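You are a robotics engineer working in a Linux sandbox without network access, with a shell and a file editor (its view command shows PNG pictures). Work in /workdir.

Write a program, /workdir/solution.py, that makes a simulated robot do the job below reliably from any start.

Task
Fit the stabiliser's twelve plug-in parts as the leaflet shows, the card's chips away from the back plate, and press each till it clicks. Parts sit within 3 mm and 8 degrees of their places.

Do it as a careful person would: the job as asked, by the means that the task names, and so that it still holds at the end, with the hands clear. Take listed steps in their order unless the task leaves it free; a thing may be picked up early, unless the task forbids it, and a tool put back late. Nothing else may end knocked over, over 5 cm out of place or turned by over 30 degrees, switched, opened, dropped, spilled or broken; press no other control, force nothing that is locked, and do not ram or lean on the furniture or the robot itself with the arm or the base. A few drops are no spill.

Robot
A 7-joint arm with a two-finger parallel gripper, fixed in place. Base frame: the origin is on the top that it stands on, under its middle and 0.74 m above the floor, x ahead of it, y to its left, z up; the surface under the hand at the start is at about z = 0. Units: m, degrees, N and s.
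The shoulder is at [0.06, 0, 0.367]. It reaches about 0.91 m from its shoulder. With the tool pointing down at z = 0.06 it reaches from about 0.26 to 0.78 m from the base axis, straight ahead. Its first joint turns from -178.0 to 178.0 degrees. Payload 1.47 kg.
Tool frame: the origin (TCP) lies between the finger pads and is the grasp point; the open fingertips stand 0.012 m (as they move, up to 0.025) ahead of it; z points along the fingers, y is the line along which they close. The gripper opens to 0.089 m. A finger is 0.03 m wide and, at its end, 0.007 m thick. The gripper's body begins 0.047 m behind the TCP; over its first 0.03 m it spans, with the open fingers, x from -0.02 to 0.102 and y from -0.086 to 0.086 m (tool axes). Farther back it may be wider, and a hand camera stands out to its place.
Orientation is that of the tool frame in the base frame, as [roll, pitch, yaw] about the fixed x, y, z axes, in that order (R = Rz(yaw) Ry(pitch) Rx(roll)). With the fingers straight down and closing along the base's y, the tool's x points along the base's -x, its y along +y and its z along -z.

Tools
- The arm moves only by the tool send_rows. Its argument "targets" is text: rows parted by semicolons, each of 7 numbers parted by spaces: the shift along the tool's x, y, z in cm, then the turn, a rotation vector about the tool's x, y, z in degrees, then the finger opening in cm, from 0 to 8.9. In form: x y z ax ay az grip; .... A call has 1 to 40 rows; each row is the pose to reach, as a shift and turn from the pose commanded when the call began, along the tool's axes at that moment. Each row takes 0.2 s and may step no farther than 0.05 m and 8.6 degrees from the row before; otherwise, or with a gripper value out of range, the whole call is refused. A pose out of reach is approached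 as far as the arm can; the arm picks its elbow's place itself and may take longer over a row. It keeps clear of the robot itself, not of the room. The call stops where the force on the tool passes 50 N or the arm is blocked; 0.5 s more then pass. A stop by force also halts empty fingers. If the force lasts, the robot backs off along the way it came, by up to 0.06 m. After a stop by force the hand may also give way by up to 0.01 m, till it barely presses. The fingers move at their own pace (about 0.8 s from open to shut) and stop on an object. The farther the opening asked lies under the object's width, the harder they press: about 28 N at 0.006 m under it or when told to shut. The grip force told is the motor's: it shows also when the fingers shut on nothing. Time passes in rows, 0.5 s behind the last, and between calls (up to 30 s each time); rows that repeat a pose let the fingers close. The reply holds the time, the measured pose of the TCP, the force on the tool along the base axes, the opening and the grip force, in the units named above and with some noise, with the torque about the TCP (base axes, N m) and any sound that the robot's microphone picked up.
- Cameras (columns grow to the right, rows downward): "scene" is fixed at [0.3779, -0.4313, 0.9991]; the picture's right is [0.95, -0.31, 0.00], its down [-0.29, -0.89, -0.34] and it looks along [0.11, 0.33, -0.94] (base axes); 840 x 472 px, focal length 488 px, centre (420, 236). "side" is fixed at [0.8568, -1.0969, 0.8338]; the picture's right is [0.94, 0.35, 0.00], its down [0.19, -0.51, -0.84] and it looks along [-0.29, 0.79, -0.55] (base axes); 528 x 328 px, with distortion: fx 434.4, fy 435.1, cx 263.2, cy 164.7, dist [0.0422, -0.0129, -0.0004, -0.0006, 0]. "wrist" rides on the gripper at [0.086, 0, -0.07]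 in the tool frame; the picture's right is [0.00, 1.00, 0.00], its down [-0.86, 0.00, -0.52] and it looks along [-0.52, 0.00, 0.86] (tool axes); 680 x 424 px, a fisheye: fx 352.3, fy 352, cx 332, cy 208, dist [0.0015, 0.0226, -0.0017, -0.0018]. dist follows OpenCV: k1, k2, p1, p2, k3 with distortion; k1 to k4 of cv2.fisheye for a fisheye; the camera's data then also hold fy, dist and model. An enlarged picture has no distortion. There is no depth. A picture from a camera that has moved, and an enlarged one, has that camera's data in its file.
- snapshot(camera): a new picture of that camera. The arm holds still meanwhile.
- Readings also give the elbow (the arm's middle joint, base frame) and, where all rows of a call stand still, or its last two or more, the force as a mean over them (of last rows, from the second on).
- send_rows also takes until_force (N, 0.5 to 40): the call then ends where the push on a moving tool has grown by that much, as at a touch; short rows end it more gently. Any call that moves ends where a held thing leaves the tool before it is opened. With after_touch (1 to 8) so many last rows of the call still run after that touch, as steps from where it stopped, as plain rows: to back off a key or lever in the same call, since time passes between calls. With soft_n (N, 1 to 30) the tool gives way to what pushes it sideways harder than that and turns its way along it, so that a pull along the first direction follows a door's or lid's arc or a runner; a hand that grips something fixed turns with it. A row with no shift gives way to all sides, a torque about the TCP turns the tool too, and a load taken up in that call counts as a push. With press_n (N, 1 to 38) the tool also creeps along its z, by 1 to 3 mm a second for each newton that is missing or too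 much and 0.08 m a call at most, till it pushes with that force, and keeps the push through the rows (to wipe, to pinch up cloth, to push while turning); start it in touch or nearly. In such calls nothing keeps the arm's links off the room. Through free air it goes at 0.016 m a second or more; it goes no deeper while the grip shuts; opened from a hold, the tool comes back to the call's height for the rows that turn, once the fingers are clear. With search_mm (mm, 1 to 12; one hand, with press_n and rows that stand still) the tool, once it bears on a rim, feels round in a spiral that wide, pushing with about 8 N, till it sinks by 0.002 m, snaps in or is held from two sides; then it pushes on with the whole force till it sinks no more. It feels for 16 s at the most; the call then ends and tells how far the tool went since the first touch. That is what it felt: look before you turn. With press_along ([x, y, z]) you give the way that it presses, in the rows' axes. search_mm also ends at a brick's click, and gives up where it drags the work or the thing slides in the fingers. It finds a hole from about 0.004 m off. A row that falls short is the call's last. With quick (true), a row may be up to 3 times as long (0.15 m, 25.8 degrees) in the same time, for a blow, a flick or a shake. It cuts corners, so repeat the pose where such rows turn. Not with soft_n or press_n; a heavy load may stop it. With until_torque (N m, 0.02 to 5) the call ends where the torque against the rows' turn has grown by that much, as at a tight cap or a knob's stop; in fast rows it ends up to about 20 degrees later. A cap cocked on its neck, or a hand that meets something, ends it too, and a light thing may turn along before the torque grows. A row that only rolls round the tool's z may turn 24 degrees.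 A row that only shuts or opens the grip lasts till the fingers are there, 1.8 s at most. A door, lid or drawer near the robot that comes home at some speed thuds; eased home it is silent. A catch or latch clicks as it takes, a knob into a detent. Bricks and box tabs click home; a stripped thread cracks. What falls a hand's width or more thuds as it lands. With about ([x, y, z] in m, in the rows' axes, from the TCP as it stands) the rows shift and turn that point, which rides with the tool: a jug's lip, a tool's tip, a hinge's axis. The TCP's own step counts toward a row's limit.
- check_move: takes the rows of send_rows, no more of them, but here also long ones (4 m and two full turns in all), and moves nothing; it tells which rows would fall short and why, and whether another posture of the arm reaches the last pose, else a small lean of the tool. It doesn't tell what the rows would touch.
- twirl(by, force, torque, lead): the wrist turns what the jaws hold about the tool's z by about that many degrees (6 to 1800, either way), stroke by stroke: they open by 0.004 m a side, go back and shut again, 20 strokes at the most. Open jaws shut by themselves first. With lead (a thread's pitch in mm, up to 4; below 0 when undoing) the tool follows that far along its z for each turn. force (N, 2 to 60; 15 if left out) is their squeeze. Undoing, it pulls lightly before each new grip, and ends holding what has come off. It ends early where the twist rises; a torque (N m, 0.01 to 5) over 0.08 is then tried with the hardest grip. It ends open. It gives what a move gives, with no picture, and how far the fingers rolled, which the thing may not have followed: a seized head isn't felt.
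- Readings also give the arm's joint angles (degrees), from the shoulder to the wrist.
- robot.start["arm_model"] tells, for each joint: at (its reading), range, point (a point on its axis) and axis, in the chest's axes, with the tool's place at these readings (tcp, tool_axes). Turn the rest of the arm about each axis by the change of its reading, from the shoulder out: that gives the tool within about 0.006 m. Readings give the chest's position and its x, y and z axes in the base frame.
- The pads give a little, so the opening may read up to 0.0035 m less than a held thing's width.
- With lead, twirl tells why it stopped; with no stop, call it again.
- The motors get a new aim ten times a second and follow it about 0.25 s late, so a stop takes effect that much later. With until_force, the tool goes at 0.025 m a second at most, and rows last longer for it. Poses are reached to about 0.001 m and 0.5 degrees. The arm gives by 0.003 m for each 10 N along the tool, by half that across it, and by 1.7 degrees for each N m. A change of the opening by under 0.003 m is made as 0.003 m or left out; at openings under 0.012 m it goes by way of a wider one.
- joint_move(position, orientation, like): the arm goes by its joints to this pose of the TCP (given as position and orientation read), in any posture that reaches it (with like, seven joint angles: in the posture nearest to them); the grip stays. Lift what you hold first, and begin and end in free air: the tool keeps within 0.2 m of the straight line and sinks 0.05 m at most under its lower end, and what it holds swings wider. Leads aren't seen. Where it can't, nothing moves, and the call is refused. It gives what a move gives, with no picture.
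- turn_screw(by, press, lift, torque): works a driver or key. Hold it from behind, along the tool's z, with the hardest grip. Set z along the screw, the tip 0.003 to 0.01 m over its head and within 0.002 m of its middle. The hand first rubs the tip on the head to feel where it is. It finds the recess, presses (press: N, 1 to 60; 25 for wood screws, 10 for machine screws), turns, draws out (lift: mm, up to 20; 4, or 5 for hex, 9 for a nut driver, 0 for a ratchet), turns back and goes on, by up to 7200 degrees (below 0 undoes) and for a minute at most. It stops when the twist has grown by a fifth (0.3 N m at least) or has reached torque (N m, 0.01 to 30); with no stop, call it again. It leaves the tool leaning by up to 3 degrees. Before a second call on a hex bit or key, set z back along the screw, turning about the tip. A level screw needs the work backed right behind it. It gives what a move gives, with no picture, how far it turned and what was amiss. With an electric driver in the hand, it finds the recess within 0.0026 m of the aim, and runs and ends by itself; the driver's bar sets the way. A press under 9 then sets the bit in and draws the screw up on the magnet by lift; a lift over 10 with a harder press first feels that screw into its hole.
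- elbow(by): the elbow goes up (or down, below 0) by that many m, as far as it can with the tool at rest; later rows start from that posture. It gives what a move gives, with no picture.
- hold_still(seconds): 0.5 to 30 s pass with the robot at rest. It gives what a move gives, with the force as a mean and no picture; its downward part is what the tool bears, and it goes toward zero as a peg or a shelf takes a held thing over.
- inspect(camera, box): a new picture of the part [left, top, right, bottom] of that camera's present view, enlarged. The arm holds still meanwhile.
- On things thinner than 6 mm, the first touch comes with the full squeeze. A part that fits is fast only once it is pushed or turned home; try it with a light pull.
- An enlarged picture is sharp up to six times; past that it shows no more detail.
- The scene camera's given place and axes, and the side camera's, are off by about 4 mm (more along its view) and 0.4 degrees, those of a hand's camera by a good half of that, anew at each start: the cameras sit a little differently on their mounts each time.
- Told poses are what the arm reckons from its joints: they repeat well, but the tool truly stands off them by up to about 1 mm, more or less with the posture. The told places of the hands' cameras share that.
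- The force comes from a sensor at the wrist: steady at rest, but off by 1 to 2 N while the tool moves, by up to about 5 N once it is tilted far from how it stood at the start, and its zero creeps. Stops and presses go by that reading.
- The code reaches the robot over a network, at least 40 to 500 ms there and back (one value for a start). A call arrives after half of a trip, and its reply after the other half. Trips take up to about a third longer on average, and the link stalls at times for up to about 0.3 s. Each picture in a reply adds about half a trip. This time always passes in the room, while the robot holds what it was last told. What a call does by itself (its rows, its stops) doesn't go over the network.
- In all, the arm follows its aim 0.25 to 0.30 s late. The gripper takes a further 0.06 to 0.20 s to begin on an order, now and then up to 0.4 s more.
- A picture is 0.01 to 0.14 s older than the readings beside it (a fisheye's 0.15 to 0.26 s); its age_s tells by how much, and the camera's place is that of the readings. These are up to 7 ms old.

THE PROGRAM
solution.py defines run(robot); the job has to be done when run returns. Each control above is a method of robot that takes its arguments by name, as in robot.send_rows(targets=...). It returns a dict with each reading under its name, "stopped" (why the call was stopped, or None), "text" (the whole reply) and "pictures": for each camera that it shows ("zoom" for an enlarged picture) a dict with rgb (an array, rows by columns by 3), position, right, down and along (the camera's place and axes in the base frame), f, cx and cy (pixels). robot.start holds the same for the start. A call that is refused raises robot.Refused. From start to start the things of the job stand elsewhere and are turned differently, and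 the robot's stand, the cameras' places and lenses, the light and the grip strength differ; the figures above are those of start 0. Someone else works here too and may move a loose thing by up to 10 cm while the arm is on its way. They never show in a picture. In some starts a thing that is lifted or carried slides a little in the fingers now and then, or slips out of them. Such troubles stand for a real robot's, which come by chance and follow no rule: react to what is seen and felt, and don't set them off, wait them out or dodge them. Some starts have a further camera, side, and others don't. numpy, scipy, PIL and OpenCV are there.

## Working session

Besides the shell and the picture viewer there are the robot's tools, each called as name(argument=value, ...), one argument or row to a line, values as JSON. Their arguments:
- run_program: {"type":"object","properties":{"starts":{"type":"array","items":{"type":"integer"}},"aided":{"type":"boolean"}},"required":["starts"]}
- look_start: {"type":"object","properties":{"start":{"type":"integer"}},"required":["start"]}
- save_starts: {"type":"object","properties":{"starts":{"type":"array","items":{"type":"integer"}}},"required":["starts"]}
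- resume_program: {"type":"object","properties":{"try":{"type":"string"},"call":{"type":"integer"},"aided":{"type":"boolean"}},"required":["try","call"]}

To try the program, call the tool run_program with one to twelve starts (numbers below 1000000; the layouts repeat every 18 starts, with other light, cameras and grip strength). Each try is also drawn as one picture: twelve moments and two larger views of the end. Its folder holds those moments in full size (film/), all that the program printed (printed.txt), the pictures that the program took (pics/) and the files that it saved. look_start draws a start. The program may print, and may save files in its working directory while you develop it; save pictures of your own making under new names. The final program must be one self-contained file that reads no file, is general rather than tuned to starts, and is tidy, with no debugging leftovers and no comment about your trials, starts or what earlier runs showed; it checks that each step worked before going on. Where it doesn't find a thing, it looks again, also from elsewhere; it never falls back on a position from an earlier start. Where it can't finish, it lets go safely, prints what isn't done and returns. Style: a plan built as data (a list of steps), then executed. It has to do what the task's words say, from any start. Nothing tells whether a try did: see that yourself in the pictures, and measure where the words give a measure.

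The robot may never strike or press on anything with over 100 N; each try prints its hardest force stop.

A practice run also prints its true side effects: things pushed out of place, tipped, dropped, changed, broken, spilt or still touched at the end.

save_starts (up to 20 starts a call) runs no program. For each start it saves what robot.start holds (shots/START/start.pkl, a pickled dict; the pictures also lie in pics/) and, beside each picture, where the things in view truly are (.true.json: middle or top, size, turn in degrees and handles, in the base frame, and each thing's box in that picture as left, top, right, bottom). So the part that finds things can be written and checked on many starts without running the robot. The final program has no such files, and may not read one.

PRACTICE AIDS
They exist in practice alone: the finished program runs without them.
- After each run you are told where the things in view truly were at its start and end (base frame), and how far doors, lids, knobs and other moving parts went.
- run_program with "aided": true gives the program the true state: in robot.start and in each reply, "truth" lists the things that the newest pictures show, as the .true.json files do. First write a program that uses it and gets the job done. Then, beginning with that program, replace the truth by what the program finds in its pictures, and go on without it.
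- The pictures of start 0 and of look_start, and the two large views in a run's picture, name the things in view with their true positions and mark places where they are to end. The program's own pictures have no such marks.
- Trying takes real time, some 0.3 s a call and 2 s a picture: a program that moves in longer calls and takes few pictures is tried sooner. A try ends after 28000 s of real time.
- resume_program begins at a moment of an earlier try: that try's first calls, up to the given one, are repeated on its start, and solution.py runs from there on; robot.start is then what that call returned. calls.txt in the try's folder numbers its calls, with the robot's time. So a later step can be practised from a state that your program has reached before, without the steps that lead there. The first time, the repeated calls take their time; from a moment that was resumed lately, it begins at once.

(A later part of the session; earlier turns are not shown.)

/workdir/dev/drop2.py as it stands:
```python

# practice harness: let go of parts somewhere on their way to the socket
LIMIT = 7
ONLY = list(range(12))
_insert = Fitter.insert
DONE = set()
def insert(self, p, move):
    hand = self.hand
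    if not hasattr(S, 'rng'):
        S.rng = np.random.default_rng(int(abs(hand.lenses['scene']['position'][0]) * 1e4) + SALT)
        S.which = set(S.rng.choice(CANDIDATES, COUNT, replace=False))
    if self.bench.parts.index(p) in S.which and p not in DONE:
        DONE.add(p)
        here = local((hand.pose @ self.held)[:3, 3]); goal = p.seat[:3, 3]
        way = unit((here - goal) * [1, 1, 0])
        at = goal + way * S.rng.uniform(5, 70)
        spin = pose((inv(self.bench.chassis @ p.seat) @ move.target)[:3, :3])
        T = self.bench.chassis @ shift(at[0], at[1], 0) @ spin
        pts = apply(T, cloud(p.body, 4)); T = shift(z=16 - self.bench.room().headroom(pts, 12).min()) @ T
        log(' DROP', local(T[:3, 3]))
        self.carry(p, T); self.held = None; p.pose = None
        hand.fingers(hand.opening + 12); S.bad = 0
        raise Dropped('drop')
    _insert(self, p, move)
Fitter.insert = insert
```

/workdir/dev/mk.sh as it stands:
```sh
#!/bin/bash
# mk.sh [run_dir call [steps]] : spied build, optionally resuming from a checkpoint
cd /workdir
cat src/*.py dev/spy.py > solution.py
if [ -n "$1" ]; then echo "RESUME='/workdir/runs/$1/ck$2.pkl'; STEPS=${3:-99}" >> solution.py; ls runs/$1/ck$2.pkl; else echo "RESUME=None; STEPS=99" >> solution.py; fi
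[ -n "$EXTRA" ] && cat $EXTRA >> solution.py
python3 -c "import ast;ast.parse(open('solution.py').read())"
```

```bash
cd /workdir && cat src/50_room.py src/55_finding.py src/35_models.py
```

```text
# --------------------------------------------------------------------------- clearance


def cloud(body, spacing):
    """Points that cover the faces and edges of a body."""
    lines = [np.linspace(a, b, int(np.linalg.norm(b - a) / spacing) + 2) for a, b in body.edges]
    points = np.vstack([*lines, body.surface(spacing * 1.5)[0]])
    return points[np.unique(np.round(points / spacing * 1.5), axis=0, return_index=True)[1]]


@functools.lru_cache(None)
def gripper_clouds(narrow, wide):
    """The gripper's pads, finely, and the rest of it, coarsely."""
    pads, links = fingers(narrow, wide)
    return cloud(pads, 2.5), np.vstack([cloud(links, 10), cloud(HAND, 12)])


def place_all(poses, points):
    return points.astype(np.float32) @ poses[:, :3, :3].transpose(0, 2, 1).astype(np.float32) \
        + poses[:, None, :3, 3].astype(np.float32)


class Room:
    """The height of whatever stands at each square millimetre around the chassis."""
    CORNER, SIZE = np.array([-700, -500]), np.array([1400, 950])

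    def __init__(self, chassis, things, heights=None):
        self.chassis, self.widened = chassis, {}
        self.heights = np.zeros(self.SIZE, np.float32) if heights is None else heights.copy()
        for body, T in things:
            for solid in body.solids:
                self.draw(solid.moved(shift(*-self.CORNER) @ inv(chassis) @ T))

    def plus(self, things):
        return Room(self.chassis, things, self.heights)

    def draw(self, solid):
        low = np.clip(np.floor(solid.points[:, :2].min(0)), 0, self.SIZE - 1).astype(int)
        high = np.clip(np.ceil(solid.points[:, :2].max(0)), 0, self.SIZE - 1).astype(int) + 1
        x, y = np.mgrid[low[0]:high[0], low[1]:high[1]]
        inside = np.zeros(x.shape, np.uint8)
        corners = np.round(solid.points[:, 1::-1] - low[::-1]).astype(np.int32)
        cv2.fillConvexPoly(inside, cv2.convexHull(corners), 1)
        top = np.full(x.shape, solid.points[:, 2].max())
        for a, b, c, d in solid.planes[solid.planes[:, 2] > 0.3]:
            top = np.minimum(top, -(a * x + b * y + d) / c)
        self.heights[x, y] = np.maximum(self.heights[x, y], top * inside)

    def headroom(self, points, margin):
        """Height of points over all that lies within `margin` of them sideways."""
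        if margin not in self.widened:
            disc = cv2.getStructuringElement(cv2.MORPH_ELLIPSE if 1 < margin < 8 else cv2.MORPH_RECT,
                                             (2 * margin + 1,) * 2)
            self.widened[margin] = cv2.dilate(self.heights, disc)
        back = inv(self.chassis).astype(np.float32)
        local = points @ back[:3, :3].T + back[:3, 3]
        cell = np.clip(np.rint(local[..., :2]).astype(np.int32) - self.CORNER, 0, self.SIZE - 1)
        return local[..., 2] - self.widened[margin][cell[..., 0], cell[..., 1]]

    def gap(self, tools, openings, margin=1, stride=1):
        """How far the gripper could sink from each pose, keeping `margin` from things beside it."""
        pads, rest = (points[::stride] for points in gripper_clouds(*map(round, openings)))
        gaps = [np.minimum(self.headroom(place_all(some, pads), margin).min(1),
                           self.headroom(place_all(some, rest), margin + 7).min(1) - 3)
                for some in np.array_split(tools, len(tools) // 500 + 1)]
        return np.concatenate(gaps)

    def arm_gap(self, arm, joints):
        return self.headroom(arm.balls(joints), ARM_RADIUS).min(1) - ARM_RADIUS

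# --------------------------------------------------------------------------- finding a part

RESTS = np.array([np.eye(4), turn(X, 180), turn(X, 90), turn(X, -90), turn(Y, 90), turn(Y, -90)])


class Backdrop:
    """A grid of pixels, and what is known to show there."""

    def __init__(self, view, pixels, places, things, cell):
        found = cast(view, pixels.reshape(-1, 2), things)
        self.distance, self.known = (a.reshape(pixels.shape[:2]) for a in found[:2])
        self.open = view.shows(pixels) & (self.distance > np.linalg.norm(places - view.eye, axis=-1) - 30)
        self.rgb = sample(smoothed(view, np.reshape(places, (-1, 3)).mean(0), 0.6 * cell), pixels)

    def evidence(self, colour):
        """From -1 to 1, how much each pixel speaks for an unknown thing of that colour."""
        darkest, brightest = GREYS[colour][2:] if colour in GREYS else (0, 999)
        light = self.rgb.mean(-1)
        most = np.clip(np.minimum(light - darkest, brightest - light) / 25 + 0.6, 0, 1)
        most[self.known == "mixed"] *= 0.4
        alike = np.isin(self.known, [colour, *LOOK_ALIKES.get(colour, [])])
        most[cv2.dilate(alike.astype(np.uint8), np.ones((3, 3))) > 0] = -0.05
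        like = np.maximum(likeness(tint(self.rgb), colour), 0.55 * tinged(self.rgb, colour))
        return np.minimum(2 * like - 1, most) * self.open


def likely_places(part, backdrops, grid, taken, count=5):
    """Where a plan of the bench best shows a patch of the part's colour and size.

    taken: places, each with a radius, that do not come into question.
    """
    speaks = sum(b.evidence(part.colour) for b in backdrops) / np.maximum(sum(b.open for b in backdrops), 1)
    speaks = np.maximum(speaks, -0.1)
    cell = np.linalg.norm(grid[0, 1] - grid[0, 0])
    size = np.sqrt(part.body.area) / cell
    score = cv2.GaussianBlur(speaks, (0, 0), size / 4) - cv2.GaussianBlur(speaks, (0, 0), size)
    for place, radius in taken:
        score[np.linalg.norm((grid - place)[..., :2], axis=-1) < radius] = 0
    places = []
    while len(places) < count and score.max() > 0.1:
        places.append(grid[np.unravel_index(score.argmax(), score.shape)])
        score[np.linalg.norm(grid - places[-1], axis=-1) < max(part.body.radius, 20)] = 0
    return places


def telling(colours, rise):
    """How much the colour of faces counts, by their normals' rise: glossy sides mirror what they stand on."""
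    return np.where(np.isin(colours, ("white", "black")), np.clip(rise, 0.15, 1), 1)


class Silhouettes:
    """Scores poses of a body by how much of its colours they cover in some views of a place."""

    def __init__(self, body, views, near, things):
        self.body, self.maps, self.sharp = body, [], []
        cell = max(body.radius / 25, 0.7)
        self.points, self.normals, colours, self.areas = body.surface(3 * cell)
        self.names, self.layers = np.unique(colours, return_inverse=True)
        for view in views:
            step = cell * view.scale(near)
            corner = view.project(near) - 60 * step
            pixels = corner + step * level_grid((0, 121), (0, 121), 0, 1)[..., :2]
            backdrop = Backdrop(view, pixels, near, things(view), cell)
            layers = np.array([backdrop.evidence(name) for name in self.names])
            free = np.where(backdrop.open, backdrop.distance, 0)
            self.sharp.append((view, pixels.reshape(-1, 2), layers.reshape(len(layers), -1), free.ravel()))
            layers = np.maximum(layers, np.minimum(layers.max(0), -0.2))    # one colour may hide another
            layers = np.array([cv2.GaussianBlur(layer, (0, 0), 1.2) for layer in layers])
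            self.maps.append((view, corner, step, layers, free))

    def covered(self, poses):
        """For each pose, the area that speaks for it less the area that speaks against it."""
        world, gain = place_all(poses, self.points), 0
        for view, corner, step, layers, free in self.maps:
            sight = unit(view.eye - place_all(poses, self.body.middle[None])) @ poses[:, :3, :3]
            shown = np.maximum(sight[:, 0] @ self.normals.T, 0) * self.areas
            cell = np.clip(np.rint((view.project(world) - corner) / step), 0, 120).astype(int)
            shown *= np.linalg.norm(world - view.eye, axis=-1) < free[cell[..., 1], cell[..., 0]] + 2
            shown *= telling(self.names[self.layers], poses[:, 2, :3] @ self.normals.T)
            gain += (layers[self.layers, cell[..., 1], cell[..., 0]] * shown).sum(1)
        return gain

    def cover(self, T):
        """From -1 to 1, how well the colours bear the pose out in the view where they do so least."""
        shares = []
        for view, pixels, layers, free in self.sharp:
            distance, colours, normals = cast(view, pixels, [(self.body, T)])
            shown = np.flatnonzero(distance < free + 1)
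            if len(shown) > 0.3 * np.isfinite(distance).sum():
                shares.append(np.average(layers[np.searchsorted(self.names, colours[shown]), shown],
                                         weights=telling(colours[shown], normals[shown, 2])))
        return min(shares, default=-1)

    def climb(self, poses, axes, steps):
        """Each pose moved, about and along the given ones of the six axes, to cover the most."""
        moves = np.vstack([np.zeros(6), np.eye(6)[axes], -np.eye(6)[axes]])
        for step in steps:
            sizes = np.repeat([step, step * 60 / self.body.radius], 3)
            middles = np.array([shift(*m) for m in place_all(poses, self.body.middle[None])[:, 0]])
            trials = middles[:, None] @ np.array([twist(m * sizes) for m in moves]) @ (inv(middles) @ poses)[:, None]
            gains = self.covered(trials.reshape(-1, 4, 4)).reshape(len(poses), -1)
            poses = trials[np.arange(len(poses)), gains.argmax(1)]
        return poses


def distinct(part, poses, angle, count=999):
    """The first of the poses that are turned at least that far from one another."""
    kept = []
    for T in poses:
        if len(kept) < count and all(part.angle(T, other) > angle for other in kept):
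            kept.append(T)
    return np.array(kept)


@functools.lru_cache(None)
def attitudes(part, tumbled):
    """The ways a part may lie: flat on a side or, if tumbled, anyhow."""
    if tumbled:
        return distinct(part, map(pose, Rotation.random(500, random_state=0).as_matrix()), 24)
    return distinct(part, [turn(Z, yaw) @ rest for rest in RESTS for yaw in range(0, 360, 30)], 10)


@dataclass
class Sighting:
    pose: np.ndarray
    outline: float = 0.0    # the share of its outline that shows
    merit: float = 0.0      # that, with its inner edges and how likely it is to lie so
    cover: float = 0.0      # the share of its silhouette that has its colours


LYING = (4, 4, 0.7, 0.6, 0.6, 10)       # how far a fit may stray: shifts, then turns
SLIGHTLY = (2, 2, 0.7, 1.5, 1.5, 2)
ANYHOW = (4, 4, 4, 10, 10, 10)


def refine(part, views, T, things, spreads, reaches=(3, 2, 1)):
    """A pose fitted to the edges in the views."""
    T, outline, sets = fit(views, part.body, T, things, about(part.body), spreads, reaches)
    inner = agreement(sets, T, lambda e: e.kinds == CREASE) / 3 + agreement(sets, T, lambda e: e.kinds == MARK)
    return Sighting(T, outline, outline + inner / 2 + 0.04 * max(T[2, 2], 0))


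def identify(part, views, near, bench):
    """The likeliest pose of a loose part near a place."""
    body = part.body
    things = functools.partial(bench.in_sight, without=part)
    silhouettes = Silhouettes(body, views, near, things)
    core = silhouettes.points - 1.5 * silhouettes.normals

    def sighted(T, spreads, **options):
        sighting = refine(part, views, T, things, spreads, **options)
        return replace(sighting, cover=silhouettes.cover(sighting.pose))

    def settled(T, spreads, doubt=0.0, **options):
        sighting = sighted(T, spreads, **options)
        sunk = -np.percentile(bench.floor.headroom(apply(sighting.pose, core), 0), 5)
        return replace(sighting, merit=sighting.merit - doubt - np.clip(0.05 * sunk, 0, 0.3))

    def likeliest(sightings):
        return max(sightings, key=lambda s: s.merit + s.cover / 2)

    def middles(poses):
        return place_all(poses, body.middle[None])[:, 0]

    def laid(poses):
        poses[:, 2, 3] += bench.ground(middles(poses)) - place_all(poses, body.points)[..., 2].min(1)
        return poses

    def perched(poses):
        poses[:, 2, 3] -= bench.floor.headroom(place_all(poses, core), 0).min(1) - 1.5
        return poses

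    def best(poses, angle, count):
        gains = silhouettes.covered(poses)
        order = np.argsort(-gains)
        return distinct(part, poses[order[:max((gains > 0.6 * gains.max()).sum(), 1)]], angle, count)

    def roughly(tumbled, lower=laid):
        poses = attitudes(part, tumbled).copy()
        poses[:, :2, 3] = near[:2] - middles(poses)[:, :2]
        poses = silhouettes.climb(lower(poses), [0, 1, 5], (4, 4, 3, 2))
        return silhouettes.climb(lower(poses), [0, 1, 5], (3, 2, 2, 1, 1, .6, .6))

    def nested(T):
        sighting = sighted(T, SLIGHTLY)
        sighting.pose[2, 3] = T[2, 3]
        return replace(sighting, merit=sighting.merit + 0.1)

    def plugged(T):
        sighting = sighted(T, (1, 1, 2, 3, 3, 2))
        return replace(sighting, merit=sighting.merit + 0.1 * (part.angle(T, sighting.pose) < 4))

    def nearby(poses):
        return [T for T in (bench.chassis @ T for T in poses) if np.hypot(*(T[:2, 3] - near[:2])) < 25]

    found = [nested(T) for T in nearby(part.nests)]
    found += [plugged(T) for T in nearby(shift(z=z) @ part.seat for z in np.arange(0, part.travel + 1, 3.5))]
    found += [settled(T, LYING) for T in best(roughly(False), 30, 6)]
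    if bench.floor.headroom(near * [1, 1, 0], 12) < -BOARD_TOP - 2:      # it may lie on top of what stands there
        found += [settled(T, ANYHOW, 0.08) for T in best(roughly(False, perched), 30, 4)]
    if part.pose is not None:
        found.append(settled(part.pose, LYING if np.abs(part.pose[2, :3]).max() > 0.99 else ANYHOW))
    choice = likeliest(found)
    stereo = np.ptp([view.eye for view in views], axis=0).max() > 30
    if stereo and choice.outline < 0.8:
        poses = np.vstack([best(roughly(True), 15, 20), [choice.pose]])
        poses = silhouettes.climb(poses, list(range(6)), (3, 3, 2, 2, 1.5, 1.5, 1, 1, 1, .6, .6, .6))
        choice = likeliest([choice] + [settled(T, ANYHOW, 0.08) for T in best(poses, 25, 6)])
    if stereo and choice.outline < 0.6:     # among things of its own colour, only the edges show how it is turned
        poses = (about(body)(choice.pose, [0, 0, 0, 0, 0, yaw]) for yaw in range(0, 360, 15))
        found = [settled(T, (8, 8, 2, 2, 2, 10), reaches=(7, 5, 3, 2, 1)) for T in distinct(part, poses, 10)]
        choice = likeliest([choice] + found)
    if stereo and body is CARD and choice.pose[2, 2] < 0.95:    # only the colours tell its faces apart
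        choice = settled(max((choice.pose, choice.pose @ turn(Z, 180)), key=silhouettes.cover), ANYHOW)
    if body is COVER and choice.pose[2, 2] < -0.3:      # it looks the same either way up, and is too flat to turn over
        choice.pose = choice.pose @ shift(*2 * body.middle) @ turn(X, 180)
    return choice


def between_pads(part, view, held, things):
    """Where a held part is in the tool's frame: it may have slid down between the pads."""
    sight = apply(held, part.body.middle) - apply(inv(view.tool), view.eye)
    facing = view.tool @ turn(Y, np.degrees(np.arctan2(sight[0], sight[2])))

    def attempt(slide):
        guess = shift(z=-slide) @ view.tool @ held
        T, _, sets = fit([view], part.body, guess, things, about(part.body, facing),
                         (1, 0.3, 0.03, 0.3, 1, 0.3), (2, 1))
        agreed = agreement(sets, T, lambda e: e.normals[:, 1] ** 2 * np.where(e.kinds == CREASE, 0.5, 1))
        trust = 0.5 if agreed > 0.35 else 0
        return agreed - 0.15 * (slide > 0) - np.abs(T - guess)[:3, 3].max() / 20, \
            inv(view.tool) @ guess @ twist(trust * untwist(inv(guess) @ T))

    return max(map(attempt, range(0, 14, 2)), key=lambda found: found[0])[1]

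# --------------------------------------------------------------------------- the stabiliser
# The chassis frame lies on the table under the chassis's middle, y towards the back plate.

MAT = 11.0          # top of the job board
BOARD_TOP = 23.1    # top of the circuit board
MAT_X, MAT_Y = (-328.5, 329), (-160.8, 137.3)


def rim(width, depth, wall, z, colour):
    sides = [block(wall, depth, z, colour).moved(shift(x=s * (width - wall) / 2)) for s in (-1, 1)]
    ends = [block(width - 2 * wall, wall, z, colour).moved(shift(y=s * (depth - wall) / 2)) for s in (-1, 1)]
    return sides + ends


def fuse_holder():
    clip = [block(7, 14.8, (27, 30.5), "brass"), block(7, (-7.4, -5.4), (27, 38.5), "brass"),
            block(7, (5.4, 7.4), (27, 38.5), "brass")]
    solids = [block(49.2, 49.2, (BOARD_TOP, 27), "black")]
    for end, y in itertools.product((-1, 1), (-12.95, 12.95)):
        solids += placed(clip, 13.9 * end, y) + placed([block(3, 10, (27, 36), "black")], 20.9 * end, y)
    return solids


RELAY_SOCKET = [block(23.9, 29.5, (BOARD_TOP, 33), "black")]
SOCKETS = {  # place on the circuit board, shape
    "blue relay": ((-84.5, 3.8), RELAY_SOCKET),
    "orange relay": ((-37.75, 3.8), RELAY_SOCKET),
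    "black relay": ((9.0, 3.8), RELAY_SOCKET),
    "fuse cover": ((-71.55, -59.9), fuse_holder()),
    "control card": ((71.7, 9.75), [block(47.3, 9.5, (BOARD_TOP, 31.1), "white")]),
    "green link block": ((-4.8, -71.75), [block(25.5, 13.4, (BOARD_TOP, 30.1), "green")]),
    "grey link block": ((42.0, -71.75), [block(20.7, 13.4, (BOARD_TOP, 30.1), "grey")]),
    "trimmer cap": ((89.6, -61.9), [turned([(8, BOARD_TOP), (8, 32.1)], "grey"),
                                    turned([(2.95, 32.1), (2.95, 43.1), (2.2, 43.9)], "brass")]),
    "heat sink": ((41.85, -32.0), [block(10.1, 4.7, (BOARD_TOP, 38.5), "black", 0.4)]),
    "pilot lamp": ((-7.9, -37.0), [turned([(10, BOARD_TOP), (10, 31)], "black")]),
}
CIRCUIT_BOARD = Body([block((-109.3, 109.4), (-89.7, 31.6), (21.5, BOARD_TOP), "green")]
                     + [s for place, shape in SOCKETS.values() for s in placed(shape, *place)])
FRAME = Body(rim(260.6, 210.7, 9.3, (MAT, 18), "wood") + rim(240, 190, 2.5, (MAT, 21.5), "steel")
             + [block(236, 186, (MAT, 13), "steel"), block(240, (92, 95), (MAT, 56.5), "steel")])
TRANSFORMER = Body([block((-103.5, -20), (47.8, 77.8), (13, 60.5), "steel"),
                    block((-86, -38), (36, 91), (22, 52), "yellow", 5)])
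WIRES = Body([block((-38, 108), (28, 58), (20, 40), "mixed")])
NESTS = [Body(placed(shape, x, y)) for x, y, shape in (
    (-184.7, -32, rim(49, 16, 2.5, (MAT, 21), "wood")), (-254.7, -32, rim(49, 16, 2.5, (MAT, 21), "wood")),
    (189.6, 56.3, [block(57, 15.3, (MAT, 18.6), "wood")]), (175, -12, rim(28, 17, 3.5, (MAT, 16), "wood")),
    (239.8, -12, rim(23, 17, 3.5, (MAT, 16), "wood")), (174.6, -76.8, [turned([(11, MAT), (11, 16)], "wood")]))]
PERCHES = [nest.middle for nest in NESTS[:3]]     # long enough to lay the card on
JOB_BOARD = Body([block((-326.8, 327.4), (-159.1, 135.5), (10, MAT), "mat"), block(MAT_X, MAT_Y, (0, 10), "wood")])
LEAFLET = Body([Solid([(x, y, z) for x in (-232, 232) for y, z in ((160, 0), (345, 268), (356, 268), (356, 0))],
                      "mixed")])
WALL = Body([block(1400, (378, 450), (0, 2000), "white")])
LABEL = Body([block((-325, -277), (102, 132), (MAT, MAT + 0.1), "mixed")])
SCENERY = [JOB_BOARD, FRAME, TRANSFORMER, WIRES, CIRCUIT_BOARD, LEAFLET, LABEL, *NESTS]
LANDMARKS = Body([solid for body in (JOB_BOARD, FRAME, CIRCUIT_BOARD, *NESTS) for solid in body.solids])


def relay(colour):
    blades = [block(0.8, 4.4, (0, 7), "brass").moved(shift(x, y)) for x in (-6, 6) for y in (-7.35, 0, 7.35)]
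    return Body([block(21, 28, (7, 38), colour, 1), *blades])


def link_block(width, colour):
    return Body([block(width, 13, (7, 23), colour, 1), block(width - 1.6, 8.4, (0, 7.6), colour, 0.5)])


def heat_sink():
    fins = [block(6.4, 1.4, (0, 26), "white").moved(shift(x, y)) for x in (-10.7, 10.7) for y in (-4.3, 0, 4.3)]
    seams = [[(-7.5, y, 16.6), (7.5, y, 16.6)] for y in (-5, 5)] + [[(x, -3.6, 16.6), (x, 3.6, 16.6)] for x in (-7.5, 7.5)]
    seams += [[(x, y, 2), (x, y, 24)] for x in (-7.6, 7.6) for y in (-5, 5)]
    slot = [[(x, -4, 0), (x, 4, 0)] for x in (-5.9, 5.9)] + [[(-5, y, 0), (5, y, 0)] for y in (-3.6, 3.6)]
    return Body([block(15, 10, (0, 26), "white"), *fins], seams + slot)


def fuse():
    barrel = turned([(4.6, -18.9), (5.1, -18.4), (5.1, 18.4), (4.6, 18.9)], "white").moved(turn(Y, 90))
    cap_rims = [[apply(turn(X, a), (x, 0, 5.1)) for a in (roll, roll + 15)]
                for x in (-9.6, 9.6) for roll in range(0, 360, 15)]
    return Body([barrel], cap_rims)


FUSE = fuse()
COVER = Body([block(54, 54, (0, 23), "clear")])
CARD = Body([block(53.8, 1.8, (8, 46), "green"), block(40, 1.8, (0, 8), "brass"),
             block((-21.8, -2.1), (-4, -0.9), (19.9, 27.5), "black"),
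             block((4.2, 13), (-4, -0.9), (13.8, 21.5), "black"),
             block((15, 22.9), (-6.4, -0.9), (12.8, 26.9), "blue")])
CAP = Body([turned([(9.7, 0), (9.7, 11.2)], "yellow"), turned([(9.4, 11.2), (9.4, 15), (8.4, 16)], "yellow")])
LAMP = Body([turned([(8, 8), (8, 22), (5, 25)], "red"), turned([(5.2, 0), (5.95, 0.8), (5.95, 8)], "brass")])


@dataclass(eq=False)
class Part:
    """A plug-in part. Its frame stands as the part does when fitted: z up, y to the back plate."""
    name: str
    body: Body
    seat: np.ndarray        # in the chassis frame
    travel: float           # from the socket's mouth to the seat
    widths: dict            # between the faces that the pads may take, by axis
    turns: int = 2          # how many ways round it fits
    axis: int = None        # of a round part
    leans: tuple = (0,)     # how it may come to lean, about its x, in the play of its socket
    shallow: dict = field(default_factory=dict)     # widths that leave the fingertips little to hold by
    nests: tuple = ()       # poses in the job board's nests, in the chassis frame
    pose: np.ndarray = None  # in the base frame, while it is known
    last_seen: np.ndarray = None    # where it last lay for certain, or left the fingers
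    fitted: bool = False

    @property
    def colour(self):
        return self.body.colours[0]

    @property
    def place(self):
        return apply(self.pose, self.body.middle)

    def spins(self):
        """The turns that leave it as it is."""
        rolls = range(0, 360, 20) if self.axis is not None else [0]
        return np.array([turn(Z, 360 * i / self.turns) @ turn(np.eye(3)[self.axis or 0], roll)
                         for i in range(self.turns) for roll in rolls])

    def angle(self, A, B):
        """How far two poses are turned apart, leaving out turns that do not show."""
        traces = np.einsum("ij,kji->k", (inv(A) @ B)[:3, :3], self.spins[:, :3, :3])
        return np.degrees(np.arccos(np.clip((traces.max() - 1) / 2, -1, 1)))


def leaflet_parts():
    """The twelve parts in the order of the leaflet's steps."""
    def seat(name, z, y=0.0):
        return shift(*SOCKETS[name][0], z) @ shift(y=y)

    def part(name, body, z, *rest, **options):
        return Part(name, body, seat(name, z), *rest, **options)

    cartridge = dict(widths={0: 37.8}, shallow={1: 10.2}, axis=0,
                     nests=(shift(-184.8, -32, 22.9), shift(-254.8, -32, 22.9)))
    return [
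        *(part(f"{colour} relay", relay(colour), 26, 7, {0: 21, 1: 28, 2: 38}) for colour in ("blue", "orange", "black")),
        Part("rear fuse", FUSE, seat("fuse cover", 35.6, 12.95), 7, **cartridge),
        Part("front fuse", FUSE, seat("fuse cover", 35.6, -12.95), 7, **cartridge),
        part("fuse cover", COVER, BOARD_TOP, 18, {0: 54, 1: 54}, turns=4),
        part("control card", CARD, BOARD_TOP, 8, {1: 1.8}, turns=1, leans=(0, 5, -5), shallow={0: 54, 2: 46},
             nests=(shift(190, 58.1, MAT) @ turn(X, 1.2),)),
        part("green link block", link_block(22, "green"), BOARD_TOP, 7, {0: 22, 1: 13, 2: 23}),
        part("grey link block", link_block(17, "grey"), BOARD_TOP, 7, {0: 17, 1: 13, 2: 23}),
        part("trimmer cap", CAP, 32.1, 12, {1: 19.4}, turns=1, axis=2),
        part("heat sink", heat_sink(), BOARD_TOP, 15.5, {0: 27.8, 1: 10, 2: 26}),
        part("pilot lamp", LAMP, BOARD_TOP, 8, {1: 16}, turns=1, axis=2),
    ]


# --------------------------------------------------------------------------- the gripper

PAD_WIDTH, PAD_LENGTH = 30, 30
HAND = Body([block(40, 130, (-80, -47), "robot"), block((20, 102), 64, (-100, -47), "robot"),
             block((-42, 42), 100, (-175, -77), "robot"), block((-54, -30), 70, (-148, -97), "robot")])


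def tip(opening):
    """How far the fingertips stand ahead of the TCP; the fingers swing on links."""
    return 25.3 - 55.7 + np.sqrt(55.7 ** 2 - ((opening - 17) / 2) ** 2)


@functools.lru_cache(None)
def fingers(narrow, wide):
    """The space that both fingers sweep between two openings: their pads, and the links behind."""
    ahead, inner, outer = max(tip(narrow), tip(wide)), narrow / 2, wide / 2
    pad = [block(PAD_WIDTH, (inner, outer + 7), (ahead - 40, ahead), "robot"),
           block(14, (inner + 7, outer + 13), (ahead - 45, ahead - 11), "robot")]
    link = [Solid([(x, y, z) for x in (-17, 17) for y, z in (
        (inner, ahead - 40), (outer + 22, ahead - 38), (outer + 42, -42), (outer + 42, -50), (8, -50))], "robot")]
    return tuple(Body(side + [s.moved(turn(Z, 180)) for s in side]) for side in (pad, link))


STAND = Body([block((-150, 140), (-140, 228), (60, 112), "robot"),     # with the berth that the arm gives it
              *placed([turned([(75, 100), (75, 420)], "robot")], 60, 0)])
POLE = Body(placed([turned([(38, 100), (38, 1000)], "robot")], -103, 163))      # the arm avoids it by itself
ARM_PIECE = Body([block(160, 160, 160, "robot", 40)])
```

```bash
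cd /workdir && cat /tmp/x.py | head -5; cat dev/show.sh; cat dev/g1.py; cat dev/n1.py; ls runs | tail -10
```

```text
SALT=0; CANDIDATES=[2,3,4,7,8,9,10,11]; COUNT=4

# practice harness: let go of parts somewhere on their way to the socket
LIMIT = 7
ONLY = list(range(12))
#!/bin/bash
# show.sh RUN... : the logs' essentials, one line per part
for r in "$@"; do for d in /workdir/runs/$r*; do echo "== $(basename $d)"; python3 - $d/log.txt <<'P'
import sys,re
line='';name=None
for l in open(sys.argv[1]):
    l=l.rstrip();n=l[:4].strip();t=l[5:]
    m=re.match(r'([A-Z ]+) real (\d+)',t)
    if m:
        if m.group(1)!=name: print(line);name=m.group(1);line=f'{n} {name.lower()}:'
        if name=='END': line+=' '+m.group(2)
    elif t.startswith(' move'): line+=' '+t.split()[1][:2].upper()+t.split()[3]
    elif t.startswith('   *'): line+=' snap' if 'snap' in t else ' ['+t[t.index(' w=')+3:].strip()+']' if 'stopped' in t or 'left' in t else ' p'
    elif t.startswith(' nudge'): line+=f' ({n} NUDGE)'
    elif t.startswith(' press home'): line+=' tip'
    elif t.startswith((' flip',' glide')): line+=' F' if 'flip ok' in t else f' ({n} {t[:13].strip()})'
    elif t.startswith('SAID Not done'): pass
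    elif t.startswith('SAID'): line+=f' <{n} {t[5:].split(": ")[-1]}>'
    elif 'False' in t: line+=f' ({n} {t.split()[0]} no)'
    elif t.startswith((' survey',' sweep')): line+=' '+t.replace('; missing []','').strip()
    elif t.startswith('REFUSED'): line+=f' ({n} refused)'
    elif t.startswith(' swing'): line+=f' ({n} swing off)'
    elif t.startswith(' in hand'):
        v=[float(x) for g in re.findall(r'\[([^\]]*)\]',t) for x in g.split()]
        if max(map(abs,v))>2: line+=f' ({n}{t})'
    elif 'Error' in l or 'limit' in l: line+=' !! '+l
print(line)
P
done; done
"""how many random in-chassis poses of a part have a grasp: g1.py NAME N variant"""
from replay import *
np.set_printoptions(suppress=True,precision=0,linewidth=200)
arm=Run('039_start6').arm()
CH=[(539,-83,-45),(539,-154,-45),(390,322,0),(440,272,0),(490,272,0),(510,-272,180),(482,239,-135),(490,222,0),(440,322,0),(490,322,0)]
def case(name,seed):
    r=np.random.default_rng(seed);x,y,a=CH[r.integers(len(CH))];b=Bench(leaflet_parts());p=part_of(b,name);i=b.parts.index(p)
    for q in b.parts[:i]: q.fitted=True
    b.set_chassis(shift(x,y)@turn(Z,a));room=b.room()
    while True:
        rest=[turn(Y,-90),turn(Y,-90)@turn(Z,90),np.eye(4)][r.choice(3,p=[.4,.4,.2]) if p.body is not FUSE else 2]
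        if p.name=='heat sink' and abs(rest[2,0])>.9: continue
        T=turn(Z,r.uniform(0,360))@rest;c=np.r_[p.seat[:2,3]+r.normal(0,25,2)+[0,-15],0]
        T=b.chassis@shift(*c-apply(T,p.body.middle)*[1,1,0])@T;pts=apply(T,cloud(p.body,2))
        T=shift(z=BOARD_TOP+.1-pts[:,2].min())@T
        if c[1]<-88 or room.headroom(apply(T,cloud(p.body,2)),0).min()<-.1: continue
        p.pose=T;return b,p
if __name__=='__main__':
  name=sys.argv[1];res=[]
  for seed in range(int(sys.argv[2])):
    b,p=case(name,seed);P=Planner(arm,b);exec(sys.argv[3])
    m=P.next_move(p);res.append(m.kind[0] if m else '-')
  print(name,sys.argv[3],''.join(res),res.count('-'))
"""nudge planning on logged hemmed-in poses"""
from replay import *
np.set_printoptions(suppress=True,precision=1,linewidth=200)
for run,call,name in (('037_start0',392,'front fuse'),('037_start7',953,'pilot lamp')):
    R=Run(run);b=R.bench(call);p=part_of(b,name);P=Planner(R.arm(),b)
    for k in range(4):
        t=time.time();m=P.next_move(p);print(name,apply(inv(b.chassis),p.place),m and (m.kind,round(m.cost,1),m.width),'%.1fs'%(time.time()-t))
        if m: break
        t=time.time();tool,step=P.nudge(p);print('  push from',apply(inv(b.chassis)@tool,[0,0,tip(0)]),'yaw',round(heading((inv(b.chassis)@tool)[:3,0])),'by',step@b.chassis[:3,:3],'%.1fs'%(time.time()-t))
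        p.pose=shift(*step)@p.pose;P.learn(tool)
037_start9
038_start7
039_start0
039_start1
039_start10
039_start13
039_start4
039_start6
039_start7
039_start9
```

```bash
cd /workdir && (echo "SALT=3; CANDIDATES=[2,3,4,7,8,9,10,11]; COUNT=4"; cat dev/drop2.py) > /tmp/x.py && EXTRA=/tmp/x.py dev/mk.sh && tail -3 solution.py
```

```text
        raise Dropped('drop')
    _insert(self, p, move)
Fitter.insert = insert
```

run_program(
  starts=[0,7,10,2,3,5,8,6],
  aided=true,
)

```text
start 0: the program ran to its end; ended at 1601 s after 913 calls; force stops 0; side effects: none; picture: runs/040_start0/film.png
truly, at the start (base frame, m): blue relay middle [0.442, 0.187, 0.022], turned 33.0 degrees; orange relay middle [0.343, -0.02, 0.022], turned 61.0 degrees; black relay middle [0.486, 0.152, 0.022], turned 28.0 degrees; cartridge fuse middle [0.385, 0.025, 0.023], turned -45.0 degrees; cartridge fuse middle [0.336, 0.074, 0.023], turned -45.0 degrees; fuse cover middle [0.318, -0.09, 0.023], turned 93.0 degrees; control card middle [0.712, -0.179, 0.034], turned -45.0 degrees; green link block middle [0.645, -0.004, 0.018], turned -33.0 degrees; grey link block middle [0.683, -0.289, 0.018], turned -125.0 degrees; pilot lamp middle [0.565, -0.273, 0.019], turned -105.0 degrees; heat sink middle [0.511, -0.232, 0.016], turned 57.0 degrees; trimmer cap middle [0.771, -0.23, 0.019], turned 14.0 degrees; stabiliser chassis middle [0.539, -0.083, 0.036], turned -45.0 degrees; stabiliser leaflet middle [0.721, 0.099, 0.133], turned -45.0 degrees; stabiliser job board middle [0.53, -0.092, 0.011], turned -45.0 degrees
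truly, at the end (base frame, m): blue relay middle [0.481, -0.021, 0.045], turned 135.0 degrees; orange relay middle [0.515, -0.054, 0.045], turned 135.0 degrees; black relay middle [0.547, -0.087, 0.046], turned -45.0 degrees; cartridge fuse middle [0.455, -0.066, 0.036], turned -45.0 degrees; cartridge fuse middle [0.436, -0.084, 0.036], turned -45.0 degrees; fuse cover middle [0.445, -0.075, 0.035], turned 134.0 degrees; control card middle [0.594, -0.13, 0.046], turned -45.0 degrees; green link block middle [0.484, -0.131, 0.035], turned 134.0 degrees; grey link block middle [0.517, -0.164, 0.035], turned 134.0 degrees; pilot lamp middle [0.507, -0.104, 0.036], turned 64.0 degrees; heat sink middle [0.546, -0.136, 0.036], turned -45.0 degrees; trimmer cap middle [0.558, -0.191, 0.041], turned -70.0 degrees
blue relay: it slipped out of the fingers
orange relay: it does not go into its socket
black relay: the fingers met something on their way down
black relay: drop
rear fuse: drop
front fuse: drop
trimmer cap: drop
heat sink: it slipped out of the fingers
All twelve parts are fitted.

start 7: the program ran to its end; ended at 1702 s after 952 calls; force stops 0; side effects: none; picture: runs/040_start7/film.png
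truly, at the start (base frame, m): blue relay middle [0.53, 0.408, 0.022], turned -63.0 degrees; orange relay middle [0.725, 0.338, 0.022], turned -164.0 degrees; black relay middle [0.625, 0.309, 0.022], turned -56.0 degrees; cartridge fuse middle [0.59, 0.392, 0.023], turned -135.0 degrees; cartridge fuse middle [0.64, 0.442, 0.023], turned -135.0 degrees; fuse cover middle [0.437, 0.42, 0.023], turned 146.0 degrees; control card middle [0.386, 0.066, 0.034], turned -135.0 degrees; green link block middle [0.385, 0.131, 0.018], turned -60.0 degrees; grey link block middle [0.248, 0.168, 0.018], turned 175.0 degrees; pilot lamp middle [0.295, 0.263, 0.019], turned -56.0 degrees; heat sink middle [0.334, -0.015, 0.016], turned -163.0 degrees; trimmer cap middle [0.233, 0.217, 0.019], turned -119.0 degrees; stabiliser leaflet middle [0.664, 0.057, 0.133], turned -135.0 degrees; stabiliser chassis middle [0.482, 0.239, 0.036], turned -135.0 degrees; stabiliser job board middle [0.474, 0.247, 0.011], turned -135.0 degrees
truly, at the end (base frame, m): blue relay middle [0.545, 0.297, 0.045], turned 44.0 degrees; orange relay middle [0.512, 0.263, 0.045], turned 45.0 degrees; black relay middle [0.479, 0.23, 0.045], turned 45.0 degrees; cartridge fuse middle [0.5, 0.323, 0.036], turned -135.0 degrees; cartridge fuse middle [0.481, 0.341, 0.037], turned 45.0 degrees; fuse cover middle [0.491, 0.332, 0.035], turned 135.0 degrees; control card middle [0.436, 0.183, 0.046], turned -135.0 degrees; green link block middle [0.435, 0.294, 0.035], turned -135.0 degrees; grey link block middle [0.402, 0.26, 0.035], turned 45.0 degrees; pilot lamp middle [0.462, 0.271, 0.036], turned 72.0 degrees; heat sink middle [0.43, 0.232, 0.036], turned -135.0 degrees; trimmer cap middle [0.375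, 0.219, 0.041], turned -157.0 degrees
black relay: it no longer lies where it was seen
black relay: it slipped out of the fingers
black relay: drop
front fuse: drop
green link block: it slipped out of the fingers
grey link block: drop
trimmer cap: drop
trimmer cap: it slipped out of the fingers
All twelve parts are fitted.

start 10: the program ran to its end; ended at 2360 s after 1178 calls; force stops 0; side effects: none; picture: runs/040_start10/film.png
truly, at the start (base frame, m): blue relay middle [0.286, 0.239, 0.022], turned 50.0 degrees; orange relay middle [0.169, 0.448, 0.022], turned 21.0 degrees; black relay middle [0.419, 0.449, 0.022], turned 73.0 degrees; cartridge fuse middle [0.255, 0.29, 0.023], turned 0.0 degrees; cartridge fuse middle [0.185, 0.29, 0.023], turned 0.0 degrees; fuse cover middle [0.262, 0.172, 0.023], turned -173.0 degrees; control card middle [0.63, 0.376, 0.034], turned 0.0 degrees; green link block middle [0.495, 0.444, 0.018], turned 104.0 degrees; grey link block middle [0.67, 0.43, 0.018], turned -171.0 degrees; pilot lamp middle [0.727, 0.242, 0.019], turned -126.0 degrees; heat sink middle [0.59, 0.227, 0.016], turned 167.0 degrees; trimmer cap middle [0.649, 0.232, 0.019], turned -86.0 degrees; stabiliser chassis middle [0.44, 0.322, 0.036], turned 0.0 degrees; stabiliser job board middle [0.44, 0.31, 0.011], turned 0.0 degrees; stabiliser leaflet middle [0.44, 0.58, 0.133], turned 0.0 degrees
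truly, at the end (base frame, m): blue relay middle [0.355, 0.326, 0.045], turned 180.0 degrees; orange relay middle [0.402, 0.327, 0.045], turned 0.0 degrees; black relay middle [0.45, 0.326, 0.045], turned -179.0 degrees; cartridge fuse middle [0.303, 0.266, 0.021], turned 158.0 degrees; cartridge fuse middle [0.368, 0.249, 0.036], turned 180.0 degrees; fuse cover middle [0.368, 0.262, 0.035], turned -90.0 degrees; control card middle [0.512, 0.329, 0.046], turned 0.0 degrees; green link block middle [0.435, 0.25, 0.035], turned -180.0 degrees; grey link block middle [0.482, 0.25, 0.035], turned 0.0 degrees; pilot lamp middle [0.432, 0.285, 0.036], turned -80.0 degrees; heat sink middle [0.482, 0.29, 0.036], turned 0.0 degrees; trimmer cap middle [0.53, 0.26, 0.041], turned 98.0 degrees
black relay: it slipped out of the fingers
black relay: it slipped out of the fingers
black relay: it slipped out of the fingers
rear fuse: drop
rear fuse: it is not to be found
front fuse: drop
control card: it slipped out of the fingers
grey link block: it slipped out of the fingers
heat sink: drop
All twelve parts are fitted.

start 2: the program ran to its end; ended at 1645 s after 938 calls; force stops 0; side effects: none; picture: runs/040_start2/film.png
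truly, at the start (base frame, m): blue relay middle [0.302, 0.194, 0.022], turned -152.0 degrees; orange relay middle [0.1, 0.424, 0.022], turned 120.0 degrees; black relay middle [0.213, 0.398, 0.022], turned 171.0 degrees; cartridge fuse middle [0.205, 0.29, 0.023], turned 0.0 degrees; cartridge fuse middle [0.135, 0.29, 0.023], turned 0.0 degrees; fuse cover middle [0.168, 0.232, 0.023], turned 168.0 degrees; control card middle [0.58, 0.376, 0.034], turned 0.0 degrees; green link block middle [0.6, 0.302, 0.018], turned -71.0 degrees; grey link block middle [0.556, 0.164, 0.018], turned -160.0 degrees; pilot lamp middle [0.621, 0.256, 0.019], turned 67.0 degrees; heat sink middle [0.584, 0.197, 0.016], turned -9.0 degrees; trimmer cap middle [0.679, 0.261, 0.019], turned -149.0 degrees; stabiliser chassis middle [0.39, 0.322, 0.036], turned 0.0 degrees; stabiliser leaflet middle [0.39, 0.58, 0.133], turned 0.0 degrees; stabiliser job board middle [0.39, 0.31, 0.011], turned 0.0 degrees
truly, at the end (base frame, m): blue relay middle [0.305, 0.327, 0.045], turned 0.0 degrees; orange relay middle [0.352, 0.326, 0.045], turned -180.0 degrees; black relay middle [0.399, 0.326, 0.045], turned 1.0 degrees; cartridge fuse middle [0.319, 0.275, 0.037], turned 180.0 degrees; cartridge fuse middle [0.319, 0.249, 0.036], turned 0.0 degrees; fuse cover middle [0.318, 0.262, 0.035], turned -90.0 degrees; control card middle [0.462, 0.329, 0.046], turned 0.0 degrees; green link block middle [0.514, 0.033, 0.012], turned -86.0 degrees; grey link block middle [0.432, 0.25, 0.035], turned 0.0 degrees; pilot lamp middle [0.382, 0.285, 0.036], turned 139.0 degrees; heat sink middle [0.432, 0.29, 0.036], turned 0.0 degrees; trimmer cap middle [0.48, 0.26, 0.041], turned -114.0 degrees
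black relay: drop
rear fuse: drop
front fuse: drop
front fuse: the fingers did not close on it
green link block: the fingers did not close on it
green link block: the fingers did not close on it
green link block: the fingers did not close on it
heat sink: drop
All twelve parts are fitted.

start 3: the program ran to its end; ended at 1448 s after 779 calls; force stops 0; side effects: none; picture: runs/040_start3/film.png
truly, at the start (base frame, m): blue relay middle [0.272, 0.199, 0.022], turned 9.0 degrees; orange relay middle [0.215, 0.301, 0.022], turned 78.0 degrees; black relay middle [0.46, 0.408, 0.022], turned 86.0 degrees; cartridge fuse middle [0.255, 0.24, 0.023], turned 0.0 degrees; cartridge fuse middle [0.185, 0.24, 0.023], turned 0.0 degrees; fuse cover middle [0.231, 0.135, 0.023], turned -64.0 degrees; control card middle [0.63, 0.326, 0.034], turned 0.0 degrees; green link block middle [0.592, 0.378, 0.018], turned 58.0 degrees; grey link block middle [0.695, 0.327, 0.018], turned -47.0 degrees; pilot lamp middle [0.64, 0.174, 0.019], turned -126.0 degrees; heat sink middle [0.632, 0.115, 0.016], turned 152.0 degrees; trimmer cap middle [0.665, 0.375, 0.019], turned 114.0 degrees; stabiliser leaflet middle [0.443, 0.531, 0.133], turned 0.0 degrees; stabiliser chassis middle [0.44, 0.272, 0.036], turned 0.0 degrees; stabiliser job board middle [0.44, 0.26, 0.011], turned 0.0 degrees
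truly, at the end (base frame, m): blue relay middle [0.355, 0.276, 0.045], turned 0.0 degrees; orange relay middle [0.402, 0.276, 0.045], turned 0.0 degrees; black relay middle [0.449, 0.276, 0.045], turned 0.0 degrees; cartridge fuse middle [0.369, 0.225, 0.036], turned -180.0 degrees; cartridge fuse middle [0.369, 0.199, 0.036], turned -180.0 degrees; fuse cover middle [0.368, 0.212, 0.035], turned -90.0 degrees; control card middle [0.512, 0.279, 0.046], turned 0.0 degrees; green link block middle [0.435, 0.2, 0.035], turned 180.0 degrees; grey link block middle [0.482, 0.2, 0.035], turned 0.0 degrees; pilot lamp middle [0.432, 0.235, 0.036], turned -116.0 degrees; heat sink middle [0.482, 0.24, 0.036], turned 180.0 degrees; trimmer cap middle [0.53, 0.21, 0.041], turned -95.0 degrees
black relay: drop
front fuse: drop
front fuse: the arm does not reach there
grey link block: drop
heat sink: drop
All twelve parts are fitted.

start 5: the program ran to its end; ended at 1822 s after 861 calls; force stops 0; side effects: none; picture: runs/040_start5/film.png
truly, at the start (base frame, m): blue relay middle [0.246, 0.366, 0.022], turned 41.0 degrees; orange relay middle [0.26, 0.301, 0.022], turned 145.0 degrees; black relay middle [0.326, 0.356, 0.022], turned 85.0 degrees; cartridge fuse middle [0.305, 0.24, 0.023], turned 0.0 degrees; cartridge fuse middle [0.235, 0.24, 0.023], turned 0.0 degrees; fuse cover middle [0.275, 0.15, 0.023], turned -93.0 degrees; control card middle [0.68, 0.326, 0.034], turned 0.0 degrees; green link block middle [0.7, 0.377, 0.018], turned -158.0 degrees; grey link block middle [0.508, 0.152, 0.018], turned 72.0 degrees; pilot lamp middle [0.568, 0.125, 0.019], turned 26.0 degrees; heat sink middle [0.617, 0.147, 0.016], turned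 -163.0 degrees; trimmer cap middle [0.726, 0.294, 0.019], turned -76.0 degrees; stabiliser leaflet middle [0.49, 0.53, 0.133], turned 0.0 degrees
truly, at the end (base frame, m): blue relay middle [0.405, 0.275, 0.045], turned 180.0 degrees; orange relay middle [0.452, 0.275, 0.045], turned 0.0 degrees; black relay middle [0.499, 0.276, 0.045], turned 0.0 degrees; cartridge fuse middle [0.418, 0.225, 0.036], turned 0.0 degrees; cartridge fuse middle [0.418, 0.199, 0.036], turned 0.0 degrees; fuse cover middle [0.418, 0.212, 0.035], turned 0.0 degrees; control card middle [0.562, 0.279, 0.046], turned 0.0 degrees; green link block middle [0.485, 0.2, 0.035], turned 179.0 degrees; grey link block middle [0.532, 0.2, 0.035], turned 0.0 degrees; pilot lamp middle [0.482, 0.235, 0.036], turned 31.0 degrees; heat sink middle [0.532, 0.24, 0.036], turned -179.0 degrees; trimmer cap middle [0.58, 0.21, 0.041], turned -25.0 degrees
black relay: drop
grey link block: drop
trimmer cap: drop
heat sink: drop
All twelve parts are fitted.

start 8: the program ran to its end; ended at 1527 s after 772 calls; force stops 0; side effects: none; picture: runs/040_start8/film.png
truly, at the start (base frame, m): blue relay middle [0.342, 0.13, 0.022], turned 142.0 degrees; orange relay middle [0.211, 0.315, 0.03], turned 0.0 degrees; black relay middle [0.339, 0.292, 0.022], turned 145.0 degrees; cartridge fuse middle [0.305, 0.24, 0.023], turned 0.0 degrees; cartridge fuse middle [0.235, 0.24, 0.023], turned 0.0 degrees; fuse cover middle [0.274, 0.16, 0.023], turned -46.0 degrees; control card middle [0.68, 0.326, 0.034], turned 0.0 degrees; green link block middle [0.703, 0.4, 0.018], turned -12.0 degrees; grey link block middle [0.592, 0.135, 0.018], turned 123.0 degrees; pilot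 lamp middle [0.658, 0.091, 0.013], turned -96.0 degrees; heat sink middle [0.484, 0.143, 0.016], turned 118.0 degrees; trimmer cap middle [0.74, 0.334, 0.019], turned 68.0 degrees; stabiliser chassis middle [0.49, 0.272, 0.036], turned 0.0 degrees; stabiliser job board middle [0.49, 0.26, 0.011], turned 0.0 degrees
truly, at the end (base frame, m): blue relay middle [0.405, 0.276, 0.045], turned -180.0 degrees; orange relay middle [0.452, 0.276, 0.045], turned -180.0 degrees; black relay middle [0.499, 0.276, 0.046], turned 180.0 degrees; cartridge fuse middle [0.418, 0.225, 0.036], turned 0.0 degrees; cartridge fuse middle [0.418, 0.199, 0.036], turned 180.0 degrees; fuse cover middle [0.418, 0.212, 0.035], turned 0.0 degrees; control card middle [0.562, 0.279, 0.046], turned 0.0 degrees; green link block middle [0.485, 0.2, 0.035], turned -180.0 degrees; grey link block middle [0.532, 0.2, 0.035], turned -179.0 degrees; pilot lamp middle [0.482, 0.235, 0.036], turned -95.0 degrees; heat sink middle [0.532, 0.24, 0.036], turned 180.0 degrees; trimmer cap middle [0.58, 0.21, 0.041], turned 52.0 degrees
black relay: drop
rear fuse: drop
front fuse: drop
grey link block: drop
All twelve parts are fitted.

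start 6: the program ran to its end; ended at 1847 s after 874 calls; force stops 0; side effects: none; picture: runs/040_start6/film.png
truly, at the start (base frame, m): blue relay middle [0.503, -0.146, 0.022], turned -151.0 degrees; orange relay middle [0.742, -0.111, 0.022], turned 88.0 degrees; black relay middle [0.72, -0.274, 0.022], turned 84.0 degrees; cartridge fuse middle [0.695, -0.24, 0.023], turned -180.0 degrees; cartridge fuse middle [0.765, -0.24, 0.023], turned -180.0 degrees; fuse cover middle [0.663, -0.112, 0.023], turned -50.0 degrees; control card middle [0.32, -0.326, 0.034], turned 180.0 degrees; green link block middle [0.668, -0.274, 0.018], turned -134.0 degrees; grey link block middle [0.233, -0.369, 0.018], turned -107.0 degrees; pilot lamp middle [0.448, -0.146, 0.019], turned -96.0 degrees; heat sink middle [0.285, -0.384, 0.016], turned -156.0 degrees; trimmer cap middle [0.37, -0.111, 0.019], turned -16.0 degrees; stabiliser leaflet middle [0.522, -0.528, 0.133], turned 179.0 degrees; stabiliser chassis middle [0.51, -0.272, 0.036], turned 180.0 degrees; stabiliser job board middle [0.51, -0.26, 0.011], turned 180.0 degrees
truly, at the end (base frame, m): blue relay middle [0.595, -0.277, 0.045], turned 0.0 degrees; orange relay middle [0.548, -0.277, 0.045], turned -1.0 degrees; black relay middle [0.501, -0.277, 0.045], turned -180.0 degrees; cartridge fuse middle [0.582, -0.225, 0.036], turned 180.0 degrees; cartridge fuse middle [0.582, -0.199, 0.037], turned 180.0 degrees; fuse cover middle [0.583, -0.212, 0.035], turned 180.0 degrees; control card middle [0.438, -0.279, 0.046], turned 180.0 degrees; green link block middle [0.516, -0.2, 0.035], turned 0.0 degrees; grey link block middle [0.469, -0.2, 0.035], turned 0.0 degrees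; pilot lamp middle [0.518, -0.235, 0.036], turned 167.0 degrees; heat sink middle [0.468, -0.24, 0.036], turned 0.0 degrees; trimmer cap middle [0.421, -0.21, 0.041], turned 5.0 degrees
rear fuse: drop
front fuse: the arm fell short of its aim
grey link block: drop
heat sink: drop
pilot lamp: drop
All twelve parts are fitted.
```

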